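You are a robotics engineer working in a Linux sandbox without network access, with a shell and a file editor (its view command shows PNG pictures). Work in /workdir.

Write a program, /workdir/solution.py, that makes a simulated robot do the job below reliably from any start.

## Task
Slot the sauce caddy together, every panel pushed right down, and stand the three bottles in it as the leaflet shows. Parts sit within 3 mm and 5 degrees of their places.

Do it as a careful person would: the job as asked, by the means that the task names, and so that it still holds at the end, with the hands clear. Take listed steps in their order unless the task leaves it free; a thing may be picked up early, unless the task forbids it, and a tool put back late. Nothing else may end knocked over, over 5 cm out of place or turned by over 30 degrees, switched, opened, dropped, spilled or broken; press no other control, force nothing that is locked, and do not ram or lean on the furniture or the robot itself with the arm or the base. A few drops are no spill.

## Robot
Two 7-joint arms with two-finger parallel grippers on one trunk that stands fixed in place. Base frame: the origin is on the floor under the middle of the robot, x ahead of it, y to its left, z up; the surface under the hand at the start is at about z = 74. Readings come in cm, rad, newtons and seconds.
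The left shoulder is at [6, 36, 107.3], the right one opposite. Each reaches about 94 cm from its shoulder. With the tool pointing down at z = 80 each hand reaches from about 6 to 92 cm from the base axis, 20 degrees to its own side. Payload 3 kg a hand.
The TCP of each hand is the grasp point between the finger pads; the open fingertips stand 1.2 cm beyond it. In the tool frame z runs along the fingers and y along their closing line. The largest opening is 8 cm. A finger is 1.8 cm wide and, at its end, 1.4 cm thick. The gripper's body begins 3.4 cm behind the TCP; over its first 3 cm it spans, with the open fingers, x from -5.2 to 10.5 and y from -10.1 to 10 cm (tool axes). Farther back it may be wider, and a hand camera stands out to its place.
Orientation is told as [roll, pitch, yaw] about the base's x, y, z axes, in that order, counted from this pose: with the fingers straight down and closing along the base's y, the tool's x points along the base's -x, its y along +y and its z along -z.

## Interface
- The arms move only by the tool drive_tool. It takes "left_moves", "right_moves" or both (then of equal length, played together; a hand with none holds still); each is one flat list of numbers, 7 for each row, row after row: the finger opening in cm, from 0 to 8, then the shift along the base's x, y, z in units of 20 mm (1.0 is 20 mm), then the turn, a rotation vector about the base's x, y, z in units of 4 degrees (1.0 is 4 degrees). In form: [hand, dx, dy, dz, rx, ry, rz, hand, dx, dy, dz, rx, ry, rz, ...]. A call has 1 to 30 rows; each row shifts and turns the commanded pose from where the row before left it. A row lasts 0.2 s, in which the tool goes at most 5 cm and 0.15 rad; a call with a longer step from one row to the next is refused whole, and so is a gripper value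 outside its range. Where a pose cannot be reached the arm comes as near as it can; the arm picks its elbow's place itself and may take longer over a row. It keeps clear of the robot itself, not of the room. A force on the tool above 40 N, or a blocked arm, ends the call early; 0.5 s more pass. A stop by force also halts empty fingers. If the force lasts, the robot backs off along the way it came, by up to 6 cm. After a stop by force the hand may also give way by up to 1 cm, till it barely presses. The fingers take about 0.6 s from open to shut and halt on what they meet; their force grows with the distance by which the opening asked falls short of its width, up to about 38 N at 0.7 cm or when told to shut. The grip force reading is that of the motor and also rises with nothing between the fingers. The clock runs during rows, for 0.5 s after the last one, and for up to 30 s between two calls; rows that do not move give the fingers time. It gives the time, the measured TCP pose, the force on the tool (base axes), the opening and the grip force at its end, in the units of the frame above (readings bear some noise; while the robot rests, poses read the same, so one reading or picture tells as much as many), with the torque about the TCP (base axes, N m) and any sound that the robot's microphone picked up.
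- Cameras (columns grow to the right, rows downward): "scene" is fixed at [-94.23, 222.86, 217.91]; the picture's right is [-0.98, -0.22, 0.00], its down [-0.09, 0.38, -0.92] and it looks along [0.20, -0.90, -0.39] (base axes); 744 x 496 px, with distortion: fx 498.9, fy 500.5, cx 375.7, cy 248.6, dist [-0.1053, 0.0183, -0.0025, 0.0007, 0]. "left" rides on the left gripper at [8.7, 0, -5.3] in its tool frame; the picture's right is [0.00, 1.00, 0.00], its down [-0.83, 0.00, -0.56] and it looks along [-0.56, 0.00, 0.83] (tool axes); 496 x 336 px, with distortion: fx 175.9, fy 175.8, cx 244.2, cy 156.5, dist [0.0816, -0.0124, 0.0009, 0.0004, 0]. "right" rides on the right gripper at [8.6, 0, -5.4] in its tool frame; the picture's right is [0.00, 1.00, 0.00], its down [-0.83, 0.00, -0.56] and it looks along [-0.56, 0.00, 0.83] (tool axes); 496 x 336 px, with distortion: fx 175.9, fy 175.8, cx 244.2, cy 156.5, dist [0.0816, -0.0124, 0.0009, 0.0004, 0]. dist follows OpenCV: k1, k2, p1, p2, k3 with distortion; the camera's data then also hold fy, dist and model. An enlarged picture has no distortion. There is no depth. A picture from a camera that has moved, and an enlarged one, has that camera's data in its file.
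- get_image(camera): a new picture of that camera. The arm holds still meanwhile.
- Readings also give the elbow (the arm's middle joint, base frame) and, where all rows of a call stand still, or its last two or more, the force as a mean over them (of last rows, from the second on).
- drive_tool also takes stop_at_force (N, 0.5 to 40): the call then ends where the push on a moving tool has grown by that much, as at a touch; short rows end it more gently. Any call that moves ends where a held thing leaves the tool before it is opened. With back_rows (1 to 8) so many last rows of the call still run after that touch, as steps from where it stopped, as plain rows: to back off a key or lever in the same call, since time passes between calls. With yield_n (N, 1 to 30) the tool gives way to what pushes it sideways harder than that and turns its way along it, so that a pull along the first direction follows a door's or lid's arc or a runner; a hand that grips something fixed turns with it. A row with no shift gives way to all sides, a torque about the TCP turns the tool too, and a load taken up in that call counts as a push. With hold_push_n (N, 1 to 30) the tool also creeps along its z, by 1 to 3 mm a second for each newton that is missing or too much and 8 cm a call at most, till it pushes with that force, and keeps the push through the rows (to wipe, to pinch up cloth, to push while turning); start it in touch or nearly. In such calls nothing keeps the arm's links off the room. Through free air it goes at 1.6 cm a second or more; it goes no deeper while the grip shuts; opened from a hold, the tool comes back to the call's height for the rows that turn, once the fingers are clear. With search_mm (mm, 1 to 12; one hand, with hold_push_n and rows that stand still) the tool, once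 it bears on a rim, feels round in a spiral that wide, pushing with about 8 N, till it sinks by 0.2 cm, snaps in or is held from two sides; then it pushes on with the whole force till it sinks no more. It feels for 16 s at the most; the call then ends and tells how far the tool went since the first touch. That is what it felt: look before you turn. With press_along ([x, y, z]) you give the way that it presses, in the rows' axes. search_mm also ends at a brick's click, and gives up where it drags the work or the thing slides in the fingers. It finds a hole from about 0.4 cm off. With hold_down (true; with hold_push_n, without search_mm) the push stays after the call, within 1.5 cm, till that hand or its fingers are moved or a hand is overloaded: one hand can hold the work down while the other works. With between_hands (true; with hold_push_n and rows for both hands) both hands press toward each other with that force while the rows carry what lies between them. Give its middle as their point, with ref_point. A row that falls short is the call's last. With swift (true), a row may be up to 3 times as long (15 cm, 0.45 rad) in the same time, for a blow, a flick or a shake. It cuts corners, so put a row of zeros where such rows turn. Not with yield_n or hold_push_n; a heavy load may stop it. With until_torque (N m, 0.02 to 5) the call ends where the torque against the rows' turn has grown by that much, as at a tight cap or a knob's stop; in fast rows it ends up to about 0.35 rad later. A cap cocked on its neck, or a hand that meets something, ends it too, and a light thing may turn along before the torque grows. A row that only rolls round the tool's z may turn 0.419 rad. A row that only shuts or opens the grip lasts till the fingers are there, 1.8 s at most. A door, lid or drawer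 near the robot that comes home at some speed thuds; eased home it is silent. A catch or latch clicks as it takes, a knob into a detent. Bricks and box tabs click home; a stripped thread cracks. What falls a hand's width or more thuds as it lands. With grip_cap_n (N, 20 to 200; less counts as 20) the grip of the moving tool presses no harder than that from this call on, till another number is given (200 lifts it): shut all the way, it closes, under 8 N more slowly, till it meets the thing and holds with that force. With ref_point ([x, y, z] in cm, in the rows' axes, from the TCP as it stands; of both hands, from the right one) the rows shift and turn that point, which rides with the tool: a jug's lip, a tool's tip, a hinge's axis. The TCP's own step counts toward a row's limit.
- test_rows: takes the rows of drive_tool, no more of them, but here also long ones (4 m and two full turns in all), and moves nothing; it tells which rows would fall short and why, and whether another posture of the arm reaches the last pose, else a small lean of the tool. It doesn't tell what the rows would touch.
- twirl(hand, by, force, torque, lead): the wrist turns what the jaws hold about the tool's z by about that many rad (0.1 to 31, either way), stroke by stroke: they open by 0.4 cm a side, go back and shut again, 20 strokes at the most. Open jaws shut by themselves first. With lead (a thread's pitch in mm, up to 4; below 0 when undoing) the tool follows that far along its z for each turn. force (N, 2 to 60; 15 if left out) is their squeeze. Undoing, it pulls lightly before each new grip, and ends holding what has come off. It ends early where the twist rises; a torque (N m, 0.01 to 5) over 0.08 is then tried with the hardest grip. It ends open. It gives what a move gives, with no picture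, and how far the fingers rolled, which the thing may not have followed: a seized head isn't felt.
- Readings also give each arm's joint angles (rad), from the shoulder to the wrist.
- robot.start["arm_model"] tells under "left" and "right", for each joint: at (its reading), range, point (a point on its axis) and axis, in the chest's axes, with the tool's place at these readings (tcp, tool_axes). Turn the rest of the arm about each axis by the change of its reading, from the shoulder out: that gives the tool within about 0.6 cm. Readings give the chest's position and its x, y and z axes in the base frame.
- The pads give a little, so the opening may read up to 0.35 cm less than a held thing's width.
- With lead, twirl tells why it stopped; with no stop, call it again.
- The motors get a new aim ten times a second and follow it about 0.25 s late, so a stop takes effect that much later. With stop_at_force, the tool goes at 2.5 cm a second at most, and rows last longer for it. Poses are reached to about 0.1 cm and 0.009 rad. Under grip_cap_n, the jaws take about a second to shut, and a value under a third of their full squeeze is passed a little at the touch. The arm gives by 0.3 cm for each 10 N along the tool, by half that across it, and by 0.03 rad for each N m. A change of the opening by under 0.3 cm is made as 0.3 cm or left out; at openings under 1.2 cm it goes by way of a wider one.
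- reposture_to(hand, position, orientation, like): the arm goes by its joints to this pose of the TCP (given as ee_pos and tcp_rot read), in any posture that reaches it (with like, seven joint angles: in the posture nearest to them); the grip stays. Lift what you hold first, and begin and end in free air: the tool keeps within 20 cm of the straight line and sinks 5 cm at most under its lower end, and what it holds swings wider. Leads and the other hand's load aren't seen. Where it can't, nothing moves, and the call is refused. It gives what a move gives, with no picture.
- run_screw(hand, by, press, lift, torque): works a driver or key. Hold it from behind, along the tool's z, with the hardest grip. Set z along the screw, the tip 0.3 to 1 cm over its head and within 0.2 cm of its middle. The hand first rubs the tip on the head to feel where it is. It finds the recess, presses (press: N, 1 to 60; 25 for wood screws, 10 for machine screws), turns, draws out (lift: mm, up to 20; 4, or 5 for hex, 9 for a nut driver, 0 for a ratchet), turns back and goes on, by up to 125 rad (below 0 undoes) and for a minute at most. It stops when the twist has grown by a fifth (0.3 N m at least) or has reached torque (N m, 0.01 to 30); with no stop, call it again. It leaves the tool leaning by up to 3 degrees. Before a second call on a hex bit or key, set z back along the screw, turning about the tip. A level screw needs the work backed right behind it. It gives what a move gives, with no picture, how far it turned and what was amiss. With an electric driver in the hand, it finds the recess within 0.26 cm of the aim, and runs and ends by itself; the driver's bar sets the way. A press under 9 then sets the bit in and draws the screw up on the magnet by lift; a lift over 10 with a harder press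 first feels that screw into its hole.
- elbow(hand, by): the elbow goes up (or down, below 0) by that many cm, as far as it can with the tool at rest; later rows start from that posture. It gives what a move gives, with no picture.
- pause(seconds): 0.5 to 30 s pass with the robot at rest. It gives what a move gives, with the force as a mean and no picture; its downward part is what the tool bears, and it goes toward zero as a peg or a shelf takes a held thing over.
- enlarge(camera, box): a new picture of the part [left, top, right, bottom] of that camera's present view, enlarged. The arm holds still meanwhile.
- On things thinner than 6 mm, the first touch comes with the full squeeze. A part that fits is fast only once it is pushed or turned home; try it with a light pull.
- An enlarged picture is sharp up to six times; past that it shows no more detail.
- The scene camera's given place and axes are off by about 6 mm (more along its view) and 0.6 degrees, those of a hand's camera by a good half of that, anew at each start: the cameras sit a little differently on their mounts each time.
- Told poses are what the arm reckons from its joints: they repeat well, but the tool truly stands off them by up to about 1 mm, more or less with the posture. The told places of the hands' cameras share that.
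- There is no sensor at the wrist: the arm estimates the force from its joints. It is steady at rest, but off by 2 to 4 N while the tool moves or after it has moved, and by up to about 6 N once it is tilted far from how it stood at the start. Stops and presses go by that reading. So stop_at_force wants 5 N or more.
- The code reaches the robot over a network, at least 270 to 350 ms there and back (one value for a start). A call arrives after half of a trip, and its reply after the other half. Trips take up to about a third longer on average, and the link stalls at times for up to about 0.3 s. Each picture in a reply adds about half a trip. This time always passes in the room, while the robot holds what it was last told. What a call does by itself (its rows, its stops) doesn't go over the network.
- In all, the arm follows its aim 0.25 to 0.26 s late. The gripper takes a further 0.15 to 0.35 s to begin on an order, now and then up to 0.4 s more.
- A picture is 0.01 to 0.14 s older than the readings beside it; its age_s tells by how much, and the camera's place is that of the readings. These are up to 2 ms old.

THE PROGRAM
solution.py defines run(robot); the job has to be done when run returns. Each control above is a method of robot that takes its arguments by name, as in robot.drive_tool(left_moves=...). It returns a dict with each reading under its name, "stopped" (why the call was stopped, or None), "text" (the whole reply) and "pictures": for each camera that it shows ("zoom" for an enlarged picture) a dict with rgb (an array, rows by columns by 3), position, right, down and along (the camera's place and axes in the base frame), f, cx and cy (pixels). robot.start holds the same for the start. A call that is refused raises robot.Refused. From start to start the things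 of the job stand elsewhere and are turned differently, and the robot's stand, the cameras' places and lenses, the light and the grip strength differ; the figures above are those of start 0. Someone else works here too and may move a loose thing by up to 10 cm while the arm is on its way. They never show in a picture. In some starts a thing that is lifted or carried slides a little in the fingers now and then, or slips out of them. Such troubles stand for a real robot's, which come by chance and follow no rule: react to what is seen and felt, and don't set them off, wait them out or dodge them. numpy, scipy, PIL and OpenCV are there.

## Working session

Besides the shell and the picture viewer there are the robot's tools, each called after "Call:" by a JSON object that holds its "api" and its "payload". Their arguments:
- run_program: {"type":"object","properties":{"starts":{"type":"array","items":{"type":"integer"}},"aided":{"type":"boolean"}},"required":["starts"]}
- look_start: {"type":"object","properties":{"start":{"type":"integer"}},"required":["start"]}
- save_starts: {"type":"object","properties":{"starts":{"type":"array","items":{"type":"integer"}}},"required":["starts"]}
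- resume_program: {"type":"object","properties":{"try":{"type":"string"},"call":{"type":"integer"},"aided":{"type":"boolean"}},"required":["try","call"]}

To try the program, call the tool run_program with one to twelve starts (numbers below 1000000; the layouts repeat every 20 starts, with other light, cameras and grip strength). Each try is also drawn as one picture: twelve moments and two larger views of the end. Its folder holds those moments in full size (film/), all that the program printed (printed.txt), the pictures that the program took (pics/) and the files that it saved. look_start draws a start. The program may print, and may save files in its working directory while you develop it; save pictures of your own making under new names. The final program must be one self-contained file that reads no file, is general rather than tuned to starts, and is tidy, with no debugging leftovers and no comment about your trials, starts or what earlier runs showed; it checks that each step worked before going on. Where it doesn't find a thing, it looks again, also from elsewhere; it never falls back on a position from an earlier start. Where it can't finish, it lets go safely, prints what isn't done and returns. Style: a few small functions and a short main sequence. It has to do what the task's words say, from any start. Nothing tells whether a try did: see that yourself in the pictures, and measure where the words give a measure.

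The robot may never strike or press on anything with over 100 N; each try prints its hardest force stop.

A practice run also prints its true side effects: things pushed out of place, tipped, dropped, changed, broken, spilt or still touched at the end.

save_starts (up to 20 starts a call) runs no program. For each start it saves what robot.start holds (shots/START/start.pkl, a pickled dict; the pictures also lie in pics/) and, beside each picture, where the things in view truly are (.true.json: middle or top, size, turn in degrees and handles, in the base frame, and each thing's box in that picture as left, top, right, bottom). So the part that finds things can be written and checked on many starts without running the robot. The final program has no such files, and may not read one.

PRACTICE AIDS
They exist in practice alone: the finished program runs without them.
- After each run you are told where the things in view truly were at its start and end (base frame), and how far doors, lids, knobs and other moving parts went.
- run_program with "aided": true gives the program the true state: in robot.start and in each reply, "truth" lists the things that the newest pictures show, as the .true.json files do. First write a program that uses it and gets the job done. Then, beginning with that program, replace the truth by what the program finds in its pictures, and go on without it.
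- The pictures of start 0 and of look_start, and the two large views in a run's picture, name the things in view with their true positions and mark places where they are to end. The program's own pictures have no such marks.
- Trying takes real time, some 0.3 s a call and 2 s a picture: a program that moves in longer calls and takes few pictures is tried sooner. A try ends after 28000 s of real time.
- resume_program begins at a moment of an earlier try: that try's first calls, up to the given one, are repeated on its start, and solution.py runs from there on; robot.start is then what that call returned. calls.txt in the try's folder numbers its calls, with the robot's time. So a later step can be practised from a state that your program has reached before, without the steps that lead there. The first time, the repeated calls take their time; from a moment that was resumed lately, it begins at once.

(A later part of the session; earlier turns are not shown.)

```bash
cd /workdir; cat src/a_geometry.py src/b1_view.py
```

```text
"""Slot the sauce caddy together and stand the three bottles in it.

Lengths are in cm, angles in degrees, poses are 4 x 4 matrices. A hand's frame has its origin at
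the TCP, z pointing back into the wrist, y along the closing line and the camera on its -x side.
A panel's frame has x along it and z up from the edge it stands on; a bottle's z is its axis.
"""
import itertools
from collections import namedtuple

import cv2
import numpy as np
from numpy.linalg import inv, norm
from scipy.optimize import least_squares
from scipy.spatial import cKDTree
from scipy.spatial.transform import Rotation


# ---------------------------------------------------------------- poses and shapes

def pose(x=0.0, y=0.0, z=0.0, yaw=0.0, pitch=0.0, roll=0.0):
    return poses(np.array([[x, y, z, yaw, pitch, roll]], float))[0]


def poses(rows):
    """One pose for each row of x, y, z, yaw, pitch, roll."""
    out = np.tile(np.eye(4), (len(rows), 1, 1))
    out[:, :3, :3] = Rotation.from_euler("ZYX", rows[:, 3:], degrees=True).as_matrix()
    out[:, :3, 3] = rows[:, :3]
    return out


def apply(T, points):
    return np.asarray(points) @ np.swapaxes(T[..., :3, :3], -1, -2) + T[..., None, :3, 3]


def six(T):
    """The x, y, z, yaw, pitch and roll of a pose."""
    return np.r_[T[:3, 3], np.degrees([np.arctan2(T[1, 0], T[0, 0]), -np.arcsin(np.clip(T[2, 0], -1, 1)),
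                                       np.arctan2(T[2, 1], T[2, 2])])]


def apart(A, B):
    """The distance and the angle between two poses."""
    return norm(A[:3, 3] - B[:3, 3]), np.degrees(Rotation.from_matrix(A[:3, :3].T @ B[:3, :3]).magnitude())


def raised(T, by):
    return pose(z=by) @ T


def righted(hand):
    """A hand's frame, turned about its closing line till z points as nearly upward as it can."""
    return hand @ pose(pitch=np.degrees(np.arctan2(hand[2, 0], hand[2, 2])))


def backed(hand, by):
    """A hand's pose moved as nearly upward as it can go without moving along its closing line."""
    return pose(*by * righted(hand)[:3, 2]) @ hand


def unit(vector):
    return vector / (norm(vector, axis=-1, keepdims=True) + 1e-9)


def cheapest(options):
    """The option with the least cost, which is its first item."""
    return min(options, key=lambda option: option[0], default=(np.inf, None))


def along(outline, spacing):
    """Points spread over the sides of a closed outline, and the sides' directions there."""
    points, directions = [], []
    for a, b in zip(outline, np.roll(outline, -1, axis=0)):
        n = max(1, int(norm(b - a) / spacing))
        points += [a + (b - a) * (i + 0.5) / n for i in range(n)]
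        directions += [unit(b - a)] * n
    return np.array(points), np.array(directions)


class Plate:
    """A flat outline with a thickness. axes names the outline's two axes, then the third."""

    CELL, BORDER = 0.05, 3.0

    def __init__(self, outline, thickness, axes=(0, 2, 1), holes=()):
        self.loops = [np.array(loop, float) for loop in (outline, *holes)]
        self.half, self.axes = thickness / 2, list(axes)
        self.low = self.loops[0].min(0) - self.BORDER
        self.high = self.loops[0].max(0) + self.BORDER
        inside = np.zeros(((self.high - self.low)[::-1] / self.CELL).astype(int) + 2, np.uint8)
        cv2.fillPoly(inside, [np.rint((p - self.low) / self.CELL).astype(int) for p in self.loops], 1)
        out, into = (cv2.distanceTransform(m, cv2.DIST_L2, 5) for m in (1 - inside, inside))
        self.field = (out - np.maximum(into - 1, 0)) * self.CELL

    @property
    def middle(self):
        return self.solid([(self.low + self.high) / 2], 0)[0]

    def solid(self, flat, third):
        """Coordinates in the outline's plane and across it, as points of the part's frame."""
        return np.c_[flat, np.broadcast_to(third, len(flat))][:, np.argsort(self.axes)]

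    def square_sides(self, spacing):
        """Points on the outline's sides that are not slanted, and the sides' directions there."""
        flat, direction = along(self.loops[0], spacing)
        square = np.abs(direction).max(1) > 0.99
        return flat[square], direction[square]

    def flat_distance(self, flat):
        near = np.clip(flat, self.low, self.high)
        i = np.rint((near - self.low) / self.CELL).astype(int)
        return self.field[i[..., 1], i[..., 0]] + norm(flat - near, axis=-1)

    def distance(self, points):
        """Signed distance from the surface, below zero inside."""
        a = self.flat_distance(points[..., self.axes[:2]])
        b = np.abs(points[..., self.axes[2]]) - self.half
        return np.where((a > 0) & (b > 0), np.hypot(a, b), np.maximum(a, b))

    def edges(self, eye):
        """Points on the part's edges, and the edges' directions there."""
        points, directions = [], []
        for loop in self.loops:
            flat, direction = along(loop, 0.6)
            points += [self.solid(flat, side * self.half) for side in (-1, 1)]
            points += [self.solid(loop, share * self.half) for share in (-0.5, -0.17, 0.17, 0.5)]
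            directions += [self.solid(direction, 0)] * 2 + [self.solid(0 * loop, 1)] * 4
        return np.vstack(points), np.vstack(directions)

    def filling(self, spacing):
        """A grid of points through the whole part."""
        low, high = self.low + self.BORDER, self.high - self.BORDER
        flat = np.array(list(itertools.product(*map(np.arange, low, high, [spacing] * 2))))
        flat = np.vstack([flat[self.flat_distance(flat) < 0], self.loops[0], along(self.loops[0], spacing)[0]])
        layers = np.linspace(-self.half, self.half, int(2 * self.half / spacing) + 2)
        return np.vstack([self.solid(flat, layer) for layer in layers])


class Round(Plate):
    """An outline that is mirrored about z, turned about that axis."""

    def __init__(self, outline, rims):
        super().__init__(outline, 0)
        self.rims = rims

    def distance(self, points):
        return self.flat_distance(np.stack([norm(points[..., :2], axis=-1), points[..., 2]], -1))

    def edges(self, eye):
        flat, direction = along(self.loops[0], 0.5)
        flat, direction = (a[np.abs(direction[:, 1]) > 0.9] for a in (flat, direction))
        r, slope = np.abs(flat[:, 0]), direction[:, 0] / direction[:, 1] * np.sign(flat[:, 0])
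        cosine = np.clip((r + slope * (eye[2] - flat[:, 1])) / max(norm(eye[:2]), 0.01), -1, 1)
        turn = np.arctan2(eye[1], eye[0]) + np.sign(flat[:, 0]) * np.arccos(cosine)
        spoke = np.c_[np.cos(turn), np.sin(turn)]
        points = [np.c_[spoke * r[:, None], flat[:, 1]]]
        directions = [np.c_[spoke * slope[:, None], np.ones(len(r))]]
        turn = np.radians(np.arange(0, 360, 12))
        for radius, height in self.rims:
            points.append(np.c_[radius * np.cos(turn), radius * np.sin(turn), height + 0 * turn])
            directions.append(np.c_[-np.sin(turn), np.cos(turn), 0 * turn])
        return np.vstack(points), np.vstack(directions)

    def filling(self, spacing):
        flat = self.solid(along(self.loops[0], spacing)[0], 0)
        return np.vstack([apply(pose(yaw=turn), flat) for turn in range(0, 180, 20)])


class Group:
    """Several solids (pairs of shape and pose) taken as one shape."""

    def __init__(self, solids):
        self.solids = solids

    def distance(self, points):
        return distance(self.solids, points)

    def edges(self, eye):
        each = [(T, *shape.edges(apply(inv(T), eye)[0])) for shape, T in self.solids]
        return np.vstack([apply(T, p) for T, p, _ in each]), np.vstack([d @ T[:3, :3].T for T, _, d in each])

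    def filling(self, spacing):
        return np.vstack([apply(T, shape.filling(spacing)) for shape, T in self.solids])


def rectangle(u0, u1, v0, v1):
    return [(u0, v0), (u1, v0), (u1, v1), (u0, v1)]


def mirrored(half):
    return half + [(-u, v) for u, v in reversed(half) if u]


def slot(u, mouth):
    """The corners of a bevelled slot that runs from the edge at height mouth to half height."""
    bevel = mouth + 0.3 * np.sign(PANEL_HEIGHT / 2 - mouth)
    side = [(0.59, mouth), (0.34, bevel), (0.34, PANEL_HEIGHT / 2)]
    return [(u - du, v) for du, v in side] + [(u + du, v) for du, v in reversed(side)]


# ---------------------------------------------------------------- the kit and the hands

PANEL_HEIGHT, TAB, FLOOR_THICKNESS, BOARD_THICKNESS = 5.6, 1.1, 1.4, 0.9
CAP_GRIP = 11.95
MORTISES = np.array([(x, y) for x in (-10.2, -3.4, 3.4, 10.2) for y in (-3.1, 3.1)])

FLOOR = Plate(rectangle(-12, 12, -7.8, 7.8), FLOOR_THICKNESS, (0, 1, 2),
              [rectangle(x - 0.34, x + 0.34, y - 1.24, y + 1.24) for x, y in MORTISES])
CROSS = Plate(mirrored([(1.9, 0), (1.9, -0.85), (2.15, -TAB), (4.05, -TAB), (4.3, -0.85), (4.3, 0),
                        (7.45, 0), (7.45, 5.6), *slot(6.2, 5.6)[::-1], *slot(0, 5.6)[:2:-1]]), 0.6)
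LONG_FOOT = [*slot(3.4, 0), *slot(10.2, 0), (11.6, 0), (11.6, 5.6)]
RAIL = Plate(mirrored(LONG_FOOT), 0.6)
HANDLE = Plate(mirrored(LONG_FOOT + [(7.5, 5.6), (5.0, 12.6), (4.2, 13.2)]), 0.6,
               holes=[mirrored([(3.2, 8.8), (3.75, 9.35), (3.75, 10.7), (3.2, 11.25)])])
BOTTLE = Round(mirrored([(2.3, 0), (2.4, 0.25), (2.4, 9.85), (1.93, 10.6), (1.93, 11.9), (0.64, 11.92),
                         (0.2, 14.5)]), rims=[(2.4, 0.2), (1.93, 10.67), (1.93, 11.9)])
LEAFLET = Plate(rectangle(-21, 21, 0, 30), 0.3)


def rack(posts, height, *extent):
    """The piece of board and the posts that hold one panel, with the board's top at z = 0."""
    return Group([(Plate(rectangle(*extent), BOARD_THICKNESS, (0, 1, 2)), pose(z=-BOARD_THICKNESS / 2))]
                 + [(Plate(rectangle(-1, 1, 0, height), 1.8), pose(x)) for x in (-posts, posts)])


RACKS = {CROSS: rack(3.1, 2.0, -9.5, 22.5, -5.1, 5.1), RAIL: rack(6.8, 1.6, -12.5, 12.5, -3, 3),
         HANDLE: rack(6.8, 1.6, -12.5, 12.5, -5, 9)}

FINGER = Plate([(0, -1.2), (1.0, -1.2), (1.5, -0.5), (1.6, 0.8), (2.7, 2.4), (2.7, 3.6), (1.0, 3.6),
                (0.9, 1.6), (0, 1.0)], 2.0, (1, 2, 0))
PALM = [Plate(mirrored([(1.7, 3.4), (2.4, 5.0), (2.8, 7.0), (2.8, 10.5)]), 20.4),
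        Plate(rectangle(2.8, 5.2, 3.7, 8.1), 3.2),
        Plate(rectangle(-5.5, 5.5, 10.5, 26), 11)]
CAMERA = Plate([(-9.2, 4.4), (-7.2, 5.8), (-2.8, 8.4), (-2.8, 9.6), (-9.2, 8.3), (-11.2, 6.8)], 3.2)
HAND_CORNERS = np.vstack([shape.filling(30) for shape in (*PALM, CAMERA)])
FINGERTIPS = np.array([(x, y, -1.2) for x in (-1, 1) for y in (-5, 5)])


def fingers(hand, opening):
    """The two fingers of a hand at this pose, as pairs of shape and pose."""
    return [(FINGER, hand @ pose(yaw=turn) @ pose(y=opening / 2)) for turn in (0, 180)]


def body(hand):
    """The body and the camera of a hand at this pose, as pairs of shape and pose."""
    return [(shape, hand) for shape in (*PALM, CAMERA)]


def distance(solids, points):
    """Distance of the points from the nearest of the solids (pairs of shape and pose)."""
    return np.min([shape.distance(apply(inv(T), points)) for shape, T in solids], axis=0)


def clearance(solids, points):
    """The least distance between any of the points and any of the solids."""
    return distance(solids, points).min() if len(solids) and len(points) else np.inf



# ---------------------------------------------------------------- pictures and fitting

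EDGE_CONTRAST = 0.06
TINT_TOLERANCE = 0.13


class View:
    """One picture of a hand's camera."""

    def __init__(self, picture, arm):
        self.arm, self.opening = arm, arm.width
        self.told = np.eye(4)
        self.told[:3] = np.column_stack([picture[k] for k in ("right", "down", "along", "position")])
        self.focal = np.array([picture["f"], picture.get("fy", picture["f"])])
        self.centre = np.array([picture["cx"], picture["cy"]]) - 0.5
        self.dist = picture.get("dist", np.zeros(5))
        self.image = cv2.GaussianBlur(picture["rgb"].astype(np.float32), (0, 0), 0.8) + 15

    @property
    def camera(self):
        return self.told @ self.arm.camera_error

    @property
    def hand(self):
        return self.told @ inv(self.arm.mount)

    def project(self, points, camera=None):
        """Pixel positions; those of points far outside the view are set to lie off the picture."""
        local = apply(inv(self.camera if camera is None else camera), points)
        depth = np.maximum(local[..., 2], 0.01)
        x, y = np.clip(local[..., 0] / depth, -2, 2), np.clip(local[..., 1] / depth, -1.4, 1.4)
        k1, k2, p1, p2, k3 = self.dist
        r2 = x * x + y * y
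        gain = 1 + r2 * (k1 + r2 * (k2 + r2 * k3)) + 2 * (p1 * y + p2 * x)
        return np.stack([x * gain + p2 * r2, y * gain + p1 * r2], -1) * self.focal + self.centre

    def within(self, pixels):
        return np.all((pixels > 3) & (pixels < np.array(self.image.shape[1::-1]) - 4), axis=-1)

    def sample(self, pixels, image=None):
        """The picture's colours, or another image's, at a two-dimensional array of pixel positions."""
        return cv2.remap(self.image if image is None else image, pixels.astype(np.float32), None,
                         cv2.INTER_LINEAR, borderMode=cv2.BORDER_REPLICATE)

    def tint(self, samples):
        """Red and blue against green, counted from the floor's wood as this camera shows it."""
        return np.log(samples[..., ::2] / samples[..., 1:2]) - self.arm.wood

    def sees(self, points, solids):
        """Which points lie in the picture and are hidden by neither the solids nor the hand."""
        rays = self.camera[:3, 3] - points
        length = norm(rays, axis=1, keepdims=True)
        steps = np.minimum(np.r_[0.12, 0.25:20:0.35], length - 1) / length
        path = points[:, None] + rays[:, None] * steps[..., None]
        clear = distance(solids, path).min(1) > -0.02 if solids else True
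        hand = fingers(self.hand, self.opening) + [(PALM[0], self.hand)]
        path = self.camera[:3, 3] - rays[:, None] * (np.minimum(np.arange(5, 13, 0.4), length - 0.2) / length)[..., None]
        return self.within(self.project(points)) & clear & (distance(hand, path).min(1) > 0.05)


class Outline:
    """The edges that a view should show of a shape at a pose, and those found across them."""

    def __init__(self, view, shape, T, solids, reach):
        points, directions = shape.edges(apply(inv(T), view.camera[:3, 3])[0])
        points, directions = apply(T, points), directions @ T[:3, :3].T
        seen = view.sees(points, solids + [(shape, T)])
        self.view, self.points, self.reach = view, points[seen], reach
        self.pixels = view.project(self.points)
        tangent = unit(view.project(self.points + 0.01 * directions[seen]) - self.pixels)
        self.normals = tangent[:, ::-1] * [1, -1]
        self.strength = self.contrast = np.zeros((0, 2 * reach + 1))
        if seen.any():
            across = self.pixels[:, None] + self.normals[:, None] * np.arange(-reach - 1, reach + 2)[:, None]
            strip = np.mean([view.sample(across + t * tangent[:, None]) for t in (-1.5, 0, 1.5)], axis=0)
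            self.strength = norm(strip[:, 2:] - strip[:, :-2], axis=2)
            self.contrast = norm(np.log(strip[:, 2:] / strip[:, :-2]), axis=2)

    def shifts(self, motions):
        """How many pixels each edge point goes across its edge under each rigid motion."""
        return ((self.view.project(apply(motions, self.points)) - self.pixels) * self.normals).sum(-1)

    def distinctness(self):
        """For each edge point, one over the number of those that lie on it in the picture."""
        near = np.exp(-0.5 * (norm(self.pixels[:, None] - self.pixels, axis=2) / 4) ** 2)
        return 1 / np.maximum((near * (self.normals @ self.normals.T) ** 2).sum(1), 1)

    def peaks(self):
        """For each step across the edges, a weight from 0 to 1 for a picture edge being there."""
        s = np.pad(self.strength, ((0, 0), (1, 1)), mode="edge")
        crest = (self.strength > s[:, :-2]) & (self.strength > s[:, 2:])
        return crest * self.contrast ** 2 / (self.contrast ** 2 + EDGE_CONTRAST ** 2)

    def support(self, motions, blur):
        """How well the picture's edges bear out each motion."""
        steps = np.arange(-self.reach, self.reach + 1)
        near = np.exp(-0.5 * ((steps[:, None] - steps) / blur) ** 2)
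        spread = (self.peaks()[:, None] * near).max(2)
        index = np.clip(np.rint(self.shifts(motions)).astype(int) + self.reach, 0, 2 * self.reach)
        spread[:, [0, -1]] = 0
        return spread[np.arange(len(spread)), index].sum(1)

    def offsets(self):
        """Offset in pixels of the likeliest picture edge at each point, and its weight."""
        steps = np.arange(-self.reach, self.reach + 1)
        weights = self.peaks() * np.exp(-0.5 * (steps / 2.0) ** 2)
        rows, best = np.arange(len(weights)), np.clip(weights.argmax(1), 1, 2 * self.reach - 1)
        a, b, c = (self.strength[rows, best + i] for i in (-1, 0, 1))
        return steps[best] + np.clip((c - a) / (2 * np.maximum(2 * b - a - c, 1e-6)), -1, 1), weights[rows, best]


def fit(views, shape, T, spread, solids=(), frame=None, edge_on=False):
    """Move a shape from T, by up to spread in the axes of frame, till its edges match the views.

    Returns the pose and the share of the expected edges that the pictures show. A shape that is
    seen edge_on from close by may seem a little thicker or thinner, edges of it that fall on one
    another count once, and a pose that shows few edges counts less.
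    """
    frame = T if frame is None else frame
    spread, solids = np.array(spread, float), list(solids)
    rng = np.random.default_rng(0)
    for scale, reach, blur in ((1.0, 50, 3.0), (0.4, 22, 2.0), (0.15, 10, 1.2)):
        outlines = [Outline(view, shape, T, solids, reach) for view in views]
        tries = rng.uniform(-scale, scale, (2500, 6)) * np.linspace(0, 1, 2500)[:, None] ** 0.3
        motions = frame @ poses(tries * spread) @ inv(frame)
        best = motions[np.argmax(sum(o.support(motions, blur) for o in outlines))]
        T, frame = best @ T, best @ frame
    for _ in range(3):
        outlines = [Outline(view, shape, T, solids, 4) for view in views]
        offsets, weights = np.hstack([o.offsets() for o in outlines])
        if len(offsets) < 12:
            return T, 0.0
        swell = T @ np.diag([1, 1 + 0.0005 * edge_on, 1, 1]) @ inv(T)
        probes = np.r_[frame @ poses(np.diag(spread) / 100) @ inv(frame), [swell]]
        slopes = np.hstack([o.shifts(probes) for o in outlines]).T * 100
        step = least_squares(lambda q: np.r_[weights * (slopes @ q - offsets), 2 * q], np.zeros(7),
                             loss="cauchy", f_scale=0.5).x
        motion = frame @ pose(*step[:6] * spread) @ inv(frame)
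        T, frame = motion @ T, motion @ frame
    shown = weights * (np.abs(slopes @ step - offsets) < 1.2)
    if edge_on:
        counts = np.hstack([o.distinctness() for o in outlines])
        return T, shown @ counts / (counts.sum() + 10)
    return T, shown.mean()
```

```bash
cd /workdir; cat src/b2_search.py src/c_arm.py
```

```text
def calibrate(arm, views, floor):
    """Find how the camera sits on its mount from views of the floor, and return the floor's pose."""
    seen_at = [fit([view], FLOOR, floor, (1.2, 1.2, 0.6, 2, 1, 1))[0] for view in views]
    values = np.r_[six(arm.camera_error), six(floor)[:4]]
    for _ in range(3):
        outlines = [Outline(view, FLOOR, T, [], 4) for view, T in zip(views, seen_at)]
        found = [(o, apply(inv(T), o.points), *o.offsets()) for o, T in zip(outlines, seen_at)]

        def misses(q):
            error, T = pose(*q[:6]), pose(*q[6:])
            return np.concatenate([q[:6]] + [
                weights * (((o.view.project(apply(T, points), o.view.told @ error) - o.pixels) * o.normals).sum(1) - offsets)
                for o, points, offsets, weights in found])

        values = least_squares(misses, values, loss="cauchy", f_scale=0.5).x
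        arm.camera_error, seen_at = pose(*values[:6]), [pose(*values[6:])] * len(views)
    return seen_at[0]


# ---------------------------------------------------------------- searching

GRID, CELL = 0.2, 0.5


def likeness(tints, tint):
    return np.exp(-0.5 * ((tints - tint) ** 2).sum(-1) / TINT_TOLERANCE ** 2).astype(np.float32)


def tints(views, shape, T, solids=()):
    """The tints that the views show where they should show the shape."""
    points = apply(T, shape.filling(0.8))
    seen = [view.project(points[view.sees(points, list(solids))]) for view in views]
    return np.vstack([np.zeros((0, 2))] + [v.tint(v.sample(p[None]))[0] for v, p in zip(views, seen) if len(p)])


def oriented(image, contrast):
    """The directions of an image's edges as doubled angles, of length one where they are strong."""
    gx, gy = (np.atleast_3d(cv2.Sobel(image, -1, *d, scale=0.25)) for d in ((1, 0), (0, 1)))
    xx, yy, xy = (gx * gx).sum(2), (gy * gy).sum(2), (gx * gy).sum(2)
    return np.dstack([xx - yy, 2 * xy]) / (xx + yy + contrast ** 2)[..., None]


def level_grid(low, high, z):
    x, y = np.meshgrid(*map(np.arange, low, high, [GRID] * 2))
    return np.dstack([x, y, np.full(x.shape, z)])


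def overlay(views, grid):
    """The edges and the tint that the views show, on average, at the points of a level grid."""
    total, weights = 0, 1e-6
    for view in views:
        pixels, rays = view.project(grid), grid - view.camera[:3, 3]
        image = view.sample(pixels)
        weight = (view.within(pixels) * -rays[..., 2] / norm(rays, axis=2) ** 2)[..., None]
        total, weights = total + weight * np.dstack([oriented(np.log(image), 0.1), view.tint(image)]), weights + weight
    return (total / weights).astype(np.float32)


def candidates(views, shape, rest, levels, tint, turns, low, high):
    """The likeliest poses of a shape that rests like the pose rest, anywhere from low to high.

    Its level sections at the given heights are matched, at each turn, with the overlaid views.
    """
    radius = np.ceil(np.abs(apply(rest, shape.filling(2))[:, :2]).max()) + 1.5
    grids = [level_grid(np.array(low) - radius, np.array(high) + radius, z) for z in levels]
    layers = [overlay(views, grid) for grid in grids]
    scores = []
    for turn in turns:
        edges = colour = 0
        for z, layer in zip(levels, layers):
            gap = shape.distance(apply(inv(pose(yaw=turn) @ rest), level_grid([-radius] * 2, [radius + 0.01] * 2, z)))
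            inside = cv2.GaussianBlur((gap < 0.01).astype(np.float32), (0, 0), 0.7)
            kernel = oriented(inside, 0.4)
            edges += cv2.matchTemplate(layer[..., :2].copy(), kernel / (kernel ** 2).sum(), cv2.TM_CCORR)
            colour += cv2.matchTemplate(likeness(layer[..., 2:], tint), inside / inside.sum(), cv2.TM_CCORR)
        scores.append(edges * colour / len(levels) ** 2)
    turn = np.argmax(scores, axis=0)
    return [pose(low[0] + c * GRID, low[1] + r * GRID, 0, turns[turn[r, c]]) @ rest
            for r, c in summits(np.max(scores, axis=0), 11)]


def volume(views, grid, tint):
    """What the views show at the points of a grid in space, on average.

    Returns a matrix Q for each point, with d Q d high where an edge runs along d, and how like
    the tint the point looks.
    """
    points = grid.reshape(len(grid), -1, 3)
    edges, colour, count = 0, 0, 0
    for view in views:
        pixels = view.project(points)
        seen = view.within(pixels)
        slopes = np.stack([view.project(points + 0.1 * axis) - pixels for axis in np.eye(3)], -1)
        slopes /= norm(slopes, axis=(2, 3), keepdims=True) + 1e-9
        found = view.sample(pixels, cv2.GaussianBlur(oriented(np.log(view.image), 0.1), (0, 0), 1))
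        tensors = found[..., [[0, 1], [1, 0]]] * [[-2, -2], [-2, 2]] * seen[..., None, None]
        edges += np.swapaxes(slopes, -1, -2) @ tensors @ slopes
        colour, count = colour + seen * likeness(view.tint(view.sample(pixels)), tint), count + seen
    count = np.maximum(count, 3).reshape(grid.shape[:3])
    return edges.reshape(*count.shape, 9) / count[..., None], colour.reshape(count.shape) / count


def tumbled(views, part, solids, middle, size=60, levels=16):
    """The likeliest poses of a panel that lies or leans any way round, near a point of the table."""
    shape, centred = part.shape, inv(pose(*part.shape.middle))
    flat, direction = shape.square_sides(1.0)
    rim, upward = apply(centred, shape.solid(flat, 0)), (direction[:, 0] == 0).astype(int)
    inner = shape.filling(2) * (1, 0, 1)
    inner = apply(centred, np.unique(inner[shape.flat_distance(inner[:, ::2]) < -0.7], axis=0))
    border = int(norm(rim, axis=1).max() / CELL) + 1
    corner = middle + CELL * np.array([-size / 2, -size / 2, 1])
    cells = np.indices((levels + 2 * border, size + 2 * border, size + 2 * border)).transpose(1, 2, 3, 0)
    grid = corner + CELL * (cells[..., ::-1] - (border, border, 0))
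    free = distance(solids, grid.reshape(-1, 3)).reshape(grid.shape[:3]) > 0.3
    edges, colour = volume(views, grid, part.tint)
    edges, colour = (edges * free[..., None]).astype(np.float32), (colour * free).astype(np.float32)
    best, winners = np.zeros((size, size)), np.tile(np.eye(4), (size, size, 1, 1))
    for angles in itertools.product(range(0, 360, 6), range(-30, 31, 6), range(6, 180, 12)):
        T = pose(0, 0, 0, *angles)
        T[2, 3] = -apply(T, rim)[:, 2].min()
        at_rim, at_inner = ([np.s_[z:z + levels, y:y + size, x:x + size] for x, y, z in
                             np.rint(apply(T, p) / CELL).astype(int) + (border, border, 0)] for p in (rim, inner))
        runs = [edges[:max(w[0].stop for w in at_rim)] @ np.outer(d, d).ravel().astype(np.float32) for d in T[:3, ::2].T]
        scores = sum(runs[u][window] for window, u in zip(at_rim, upward)) * sum(colour[window] for window in at_inner)
        better = scores.max(0) > best
        best[better], winners[better] = scores[:, better].max(0), T
        winners[better, 2, 3] += CELL * scores[:, better].argmax(0)
    return [pose(*corner + CELL * np.array([c, r, 0])) @ winners[r, c] @ centred for r, c in summits(best, 3)]


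def toppled(views, part, solids, middle):
    """The likeliest poses of a bottle that lies or leans any way round, near a point of the table.

    Many guesses of its middle and its axis climb toward where the views show its tint and sides.
    """
    heights, radii = np.array([(z, 2.4) for z in np.linspace(-5.2, 3.2, 7)] + [(5.2, 1.93), (6.8, 0.5)]).T
    maps = [(view, cv2.GaussianBlur(oriented(np.log(view.image), 0.1), (0, 0), 1.5),
             likeness(view.tint(view.image), part.tint)) for view in views]

    def scores(guesses, slack):
        axes = unit(guesses[:, None, 3:])
        spines, edges, colour = guesses[:, None, :3] + axes * heights[:, None], 0, 0
        for view, directions, like in maps:
            across = unit(np.cross(axes, spines - view.camera[:3, 3])) * radii[:, None]
            for side in view.project(spines - across), view.project(spines + across):
                x, y = unit(side[:, 6] - side[:, 0]).T[..., None]
                found = view.sample(side, directions) * view.within(side)[..., None]
                edges += (found[..., 0] * (y * y - x * x) - found[..., 1] * 2 * x * y).mean(1)
                colour += view.sample((side + view.project(spines)) / 2, like)[:, :7].mean(1)
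        free = distance(solids, spines[:, :7:2].reshape(-1, 3)).reshape(len(guesses), -1).min(1) > 1.2
        return (edges / len(views) + slack) * colour * free * (spines[:, :7, 2].min(1) > middle[2] + 0.5)

    rng = np.random.default_rng(0)
    guesses = np.c_[middle + rng.uniform((-20, -20, 2), (20, 20, 13), (30000, 3)), unit(rng.normal(size=(30000, 3)))]
    guesses = guesses[np.argsort(-scores(guesses, 1))[:240]]
    for scale in np.geomspace(1.2, 0.1, 14):
        tries = guesses[:, None] + rng.normal(size=(len(guesses), 16, 6)) * scale * np.repeat((1, 0.25), 3)
        tries[:, 0], tries[:, 1] = guesses, guesses * np.repeat((1, -1), 3)
        rated = scores(tries.reshape(-1, 6), scale).reshape(len(tries), -1)
        guesses = tries[np.arange(len(tries)), rated.argmax(1)][np.argsort(-rated.max(1))[:int(0.9 * len(tries))]]
    guesses = [g for i, g in enumerate(guesses) if not i or norm(guesses[:i] - g, axis=1).min() > 0.8][:6]
    angles = [np.degrees([np.arctan2(y, x), np.arccos(z)]) for x, y, z in unit(np.array(guesses)[:, 3:])]
    return [pose(*g[:3], yaw, tilt * (tilt > 7)) @ pose(z=-6) for g, (yaw, tilt) in zip(guesses, angles)]


def summits(scores, width):
    """Row and column of the six highest local peaks."""
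    peaks = np.argwhere(scores == cv2.dilate(scores, np.ones((width, width))))
    return peaks[np.argsort(-scores[tuple(peaks.T)])[:6]]


# ---------------------------------------------------------------- the arms

class Trouble(Exception):
    """A step did not work."""


class Arm:
    """One arm: where it was told to go, where it is, what it holds, and its camera."""

    FOLDED, STRETCHED = 23.0, 72.5

    def __init__(self, robot, side):
        self.robot, self.side, self.outward = robot, side, 1 if side == "left" else -1
        self.shoulder = np.add(robot.start["chest position"], (6, 36 * self.outward, 0))
        self.note(robot.start)
        self.aim, self.opening = self.measured, 8.0
        self.part = self.held = self.span = None
        self.camera_error, self.mounts, self.wood = np.eye(4), [], np.array([0.2, -0.28])

    @property
    def mount(self):
        return pose(*np.median(self.mounts, axis=0))

    def note(self, reply):
        self.measured = pose(*reply[self.side + "_ee_pos"], *np.degrees(reply[self.side + "_tcp_rot"])[::-1])
        self.width, self.joints = reply[self.side + "_grip_width"], reply[self.side + "_joint angles"]

    def holds(self):
        return self.part is not None and abs(self.width - self.span) < 0.35

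    def stretch(self, hand):
        """How far the wrist has to be from the shoulder for this pose of the hand."""
        x, y, z = apply(inv(hand), [self.shoulder])[0]
        return np.hypot(np.hypot(x, y) - 8.8, z - 20.7)

    def bend(self, hand):
        """How far the wrist is bent down from the forearm's line for this pose, with the elbow up."""
        up = hand[:3, 2]
        flange = hand[:3, 3] + 20.7 * up - self.shoulder
        out = unit(flange * (1, 1, 0))
        wrist = flange - 8.8 * unit(np.cross(np.cross((0, 0, 1), out), up))
        inner = np.arccos(np.clip((wrist @ wrist + 39.3 ** 2 - 32.7 ** 2) / (2 * 39.3 * norm(wrist)), -1, 1))
        return np.degrees(np.arctan2(up[2], -up @ out) + np.arcsin(unit(wrist)[2]) - inner) - 12

    def wound_up(self):
        return abs(self.joints[2]) > 0.9

    def unwind(self):
        """Bring the elbow back to the top, with the hand staying where it is."""
        x, y, z, *angles = six(self.aim)
        try:
            self.note(self.robot.reposture_to(hand=self.side, position=[x, y, z], like=[0, -0.5, 0, 2.4, 0, 1, 0],
                                              orientation=np.radians(angles[::-1]).tolist()))
        except self.robot.Refused as refusal:
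            print(f"The {self.side} arm keeps its posture: {refusal}")
        self.aim = self.measured

    def values(self, hand):
        """The pose as six numbers, with its yaw in the wrist's range."""
        values, middle = six(hand), -60 * self.outward
        values[3] = (values[3] - middle + 180) % 360 - 180 + middle
        return values

    def way(self, goals, step, turn):
        """Poses that lead through the goals in steps and turns of at most that size."""
        stops = [self.values(T) for T in goals]
        way = stops[:1]
        for a, b in zip(stops, stops[1:]):
            count = max(1, norm(b[:3] - a[:3]) / step, np.abs(b[3:] - a[3:]).sum() / turn)
            way += list(np.linspace(a, b, int(np.ceil(count)) + 1)[1:])
        return poses(np.array(way))

    def rows(self, goals, step, turn):
        """The rows that lead from the present aim through the goals."""
        way = self.way((self.aim, *goals), step, turn)
        turns = Rotation.from_matrix(way[1:, :3, :3] @ inv(way[:-1, :3, :3])).as_rotvec(degrees=True)
        return np.c_[np.full(len(turns), self.opening), np.diff(way[:, :3, 3], axis=0) / 2, turns / 4]

    def reaches(self, *goals):
        reply = self.robot.test_rows(**{self.side + "_moves": self.rows(goals, 40, 60).ravel().tolist()})
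        return "every row is in reach" in reply

    def drive(self, *goals, step=3.5, **options):
        """Go through the goals, and tell whether nothing stopped the hand."""
        rows = self.rows(goals, step, 8)
        for first in range(0, len(rows), 30):
            reply = self.robot.drive_tool(**{self.side + "_moves": rows[first:first + 30].ravel().tolist()}, **options)
            self.note(reply)
            if reply["stopped"]:
                self.aim = self.measured
                return False
        self.aim = goals[-1]
        return True

    def go(self, *goals, **options):
        """Go through free air, and make up for an end that falls wide."""
        for _ in range(3):
            if not self.drive(*goals, **options):
                raise Trouble(f"the {self.side} hand was stopped on its way")
            shift, turn = apart(self.measured, goals[-1])
            if shift < 0.2 and turn < 0.7:
                return
            self.aim, goals = self.measured, goals[-1:]
        if shift > 1.5 or turn > 4:
            raise Trouble(f"the {self.side} hand does not get where it should")

    def feel(self, goal, force, step):
        """Go toward the goal till the hand bears on something; returns the way that is left."""
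        self.drive(goal, step=step, stop_at_force=force)
        return apart(self.measured, goal)[0]

    def lower(self, height, force):
        """Go straight down, slowly at the end, till the hand bears on something or is at the height.

        Returns how far above the height it stays.
        """
        drops = self.aim[2, 3] - height - np.linspace(1.2, 0, 8)
        self.drive(*[raised(self.aim, -max(0, drop)) for drop in drops], step=0.4, stop_at_force=force)
        return self.measured[2, 3] - height

    def above(self, hand, height):
        """This pose, raised if need be till the hand and what it holds are above the height."""
        points = [HAND_CORNERS, FINGERTIPS] + ([apply(self.held, self.part.points)] if self.part else [])
        return raised(hand, max(0, height - apply(hand, np.vstack(points))[:, 2].min()))

    def crossing(self, goal, height):
        """The two ends of a way from here to the goal that keeps above the height."""
        ends = [self.above(T, height) for T in (self.aim, goal)]
        sag = max(self.above(T, height)[2, 3] - T[2, 3] for T in self.way(ends, 10, 10))
        return [raised(T, sag) for T in ends]

    def travel(self, goal, height):
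        """Go up to the height, across, and down to the goal."""
        self.go(*self.crossing(goal, height), goal)

    def grip(self, opening):
        self.opening = opening
        self.drive(*[self.aim] * 4)

    def release(self):
        """Open the fingers a little and draw them back."""
        self.grip(min(8, self.width + 1.2))
        self.part = None
        self.go(self.aim @ pose(z=4), step=1.5)

    def look(self):
        view = View(self.robot.get_image(camera=self.side)["pictures"][self.side], self)
        self.mounts.append(six(inv(self.measured) @ view.told))
        return view
```

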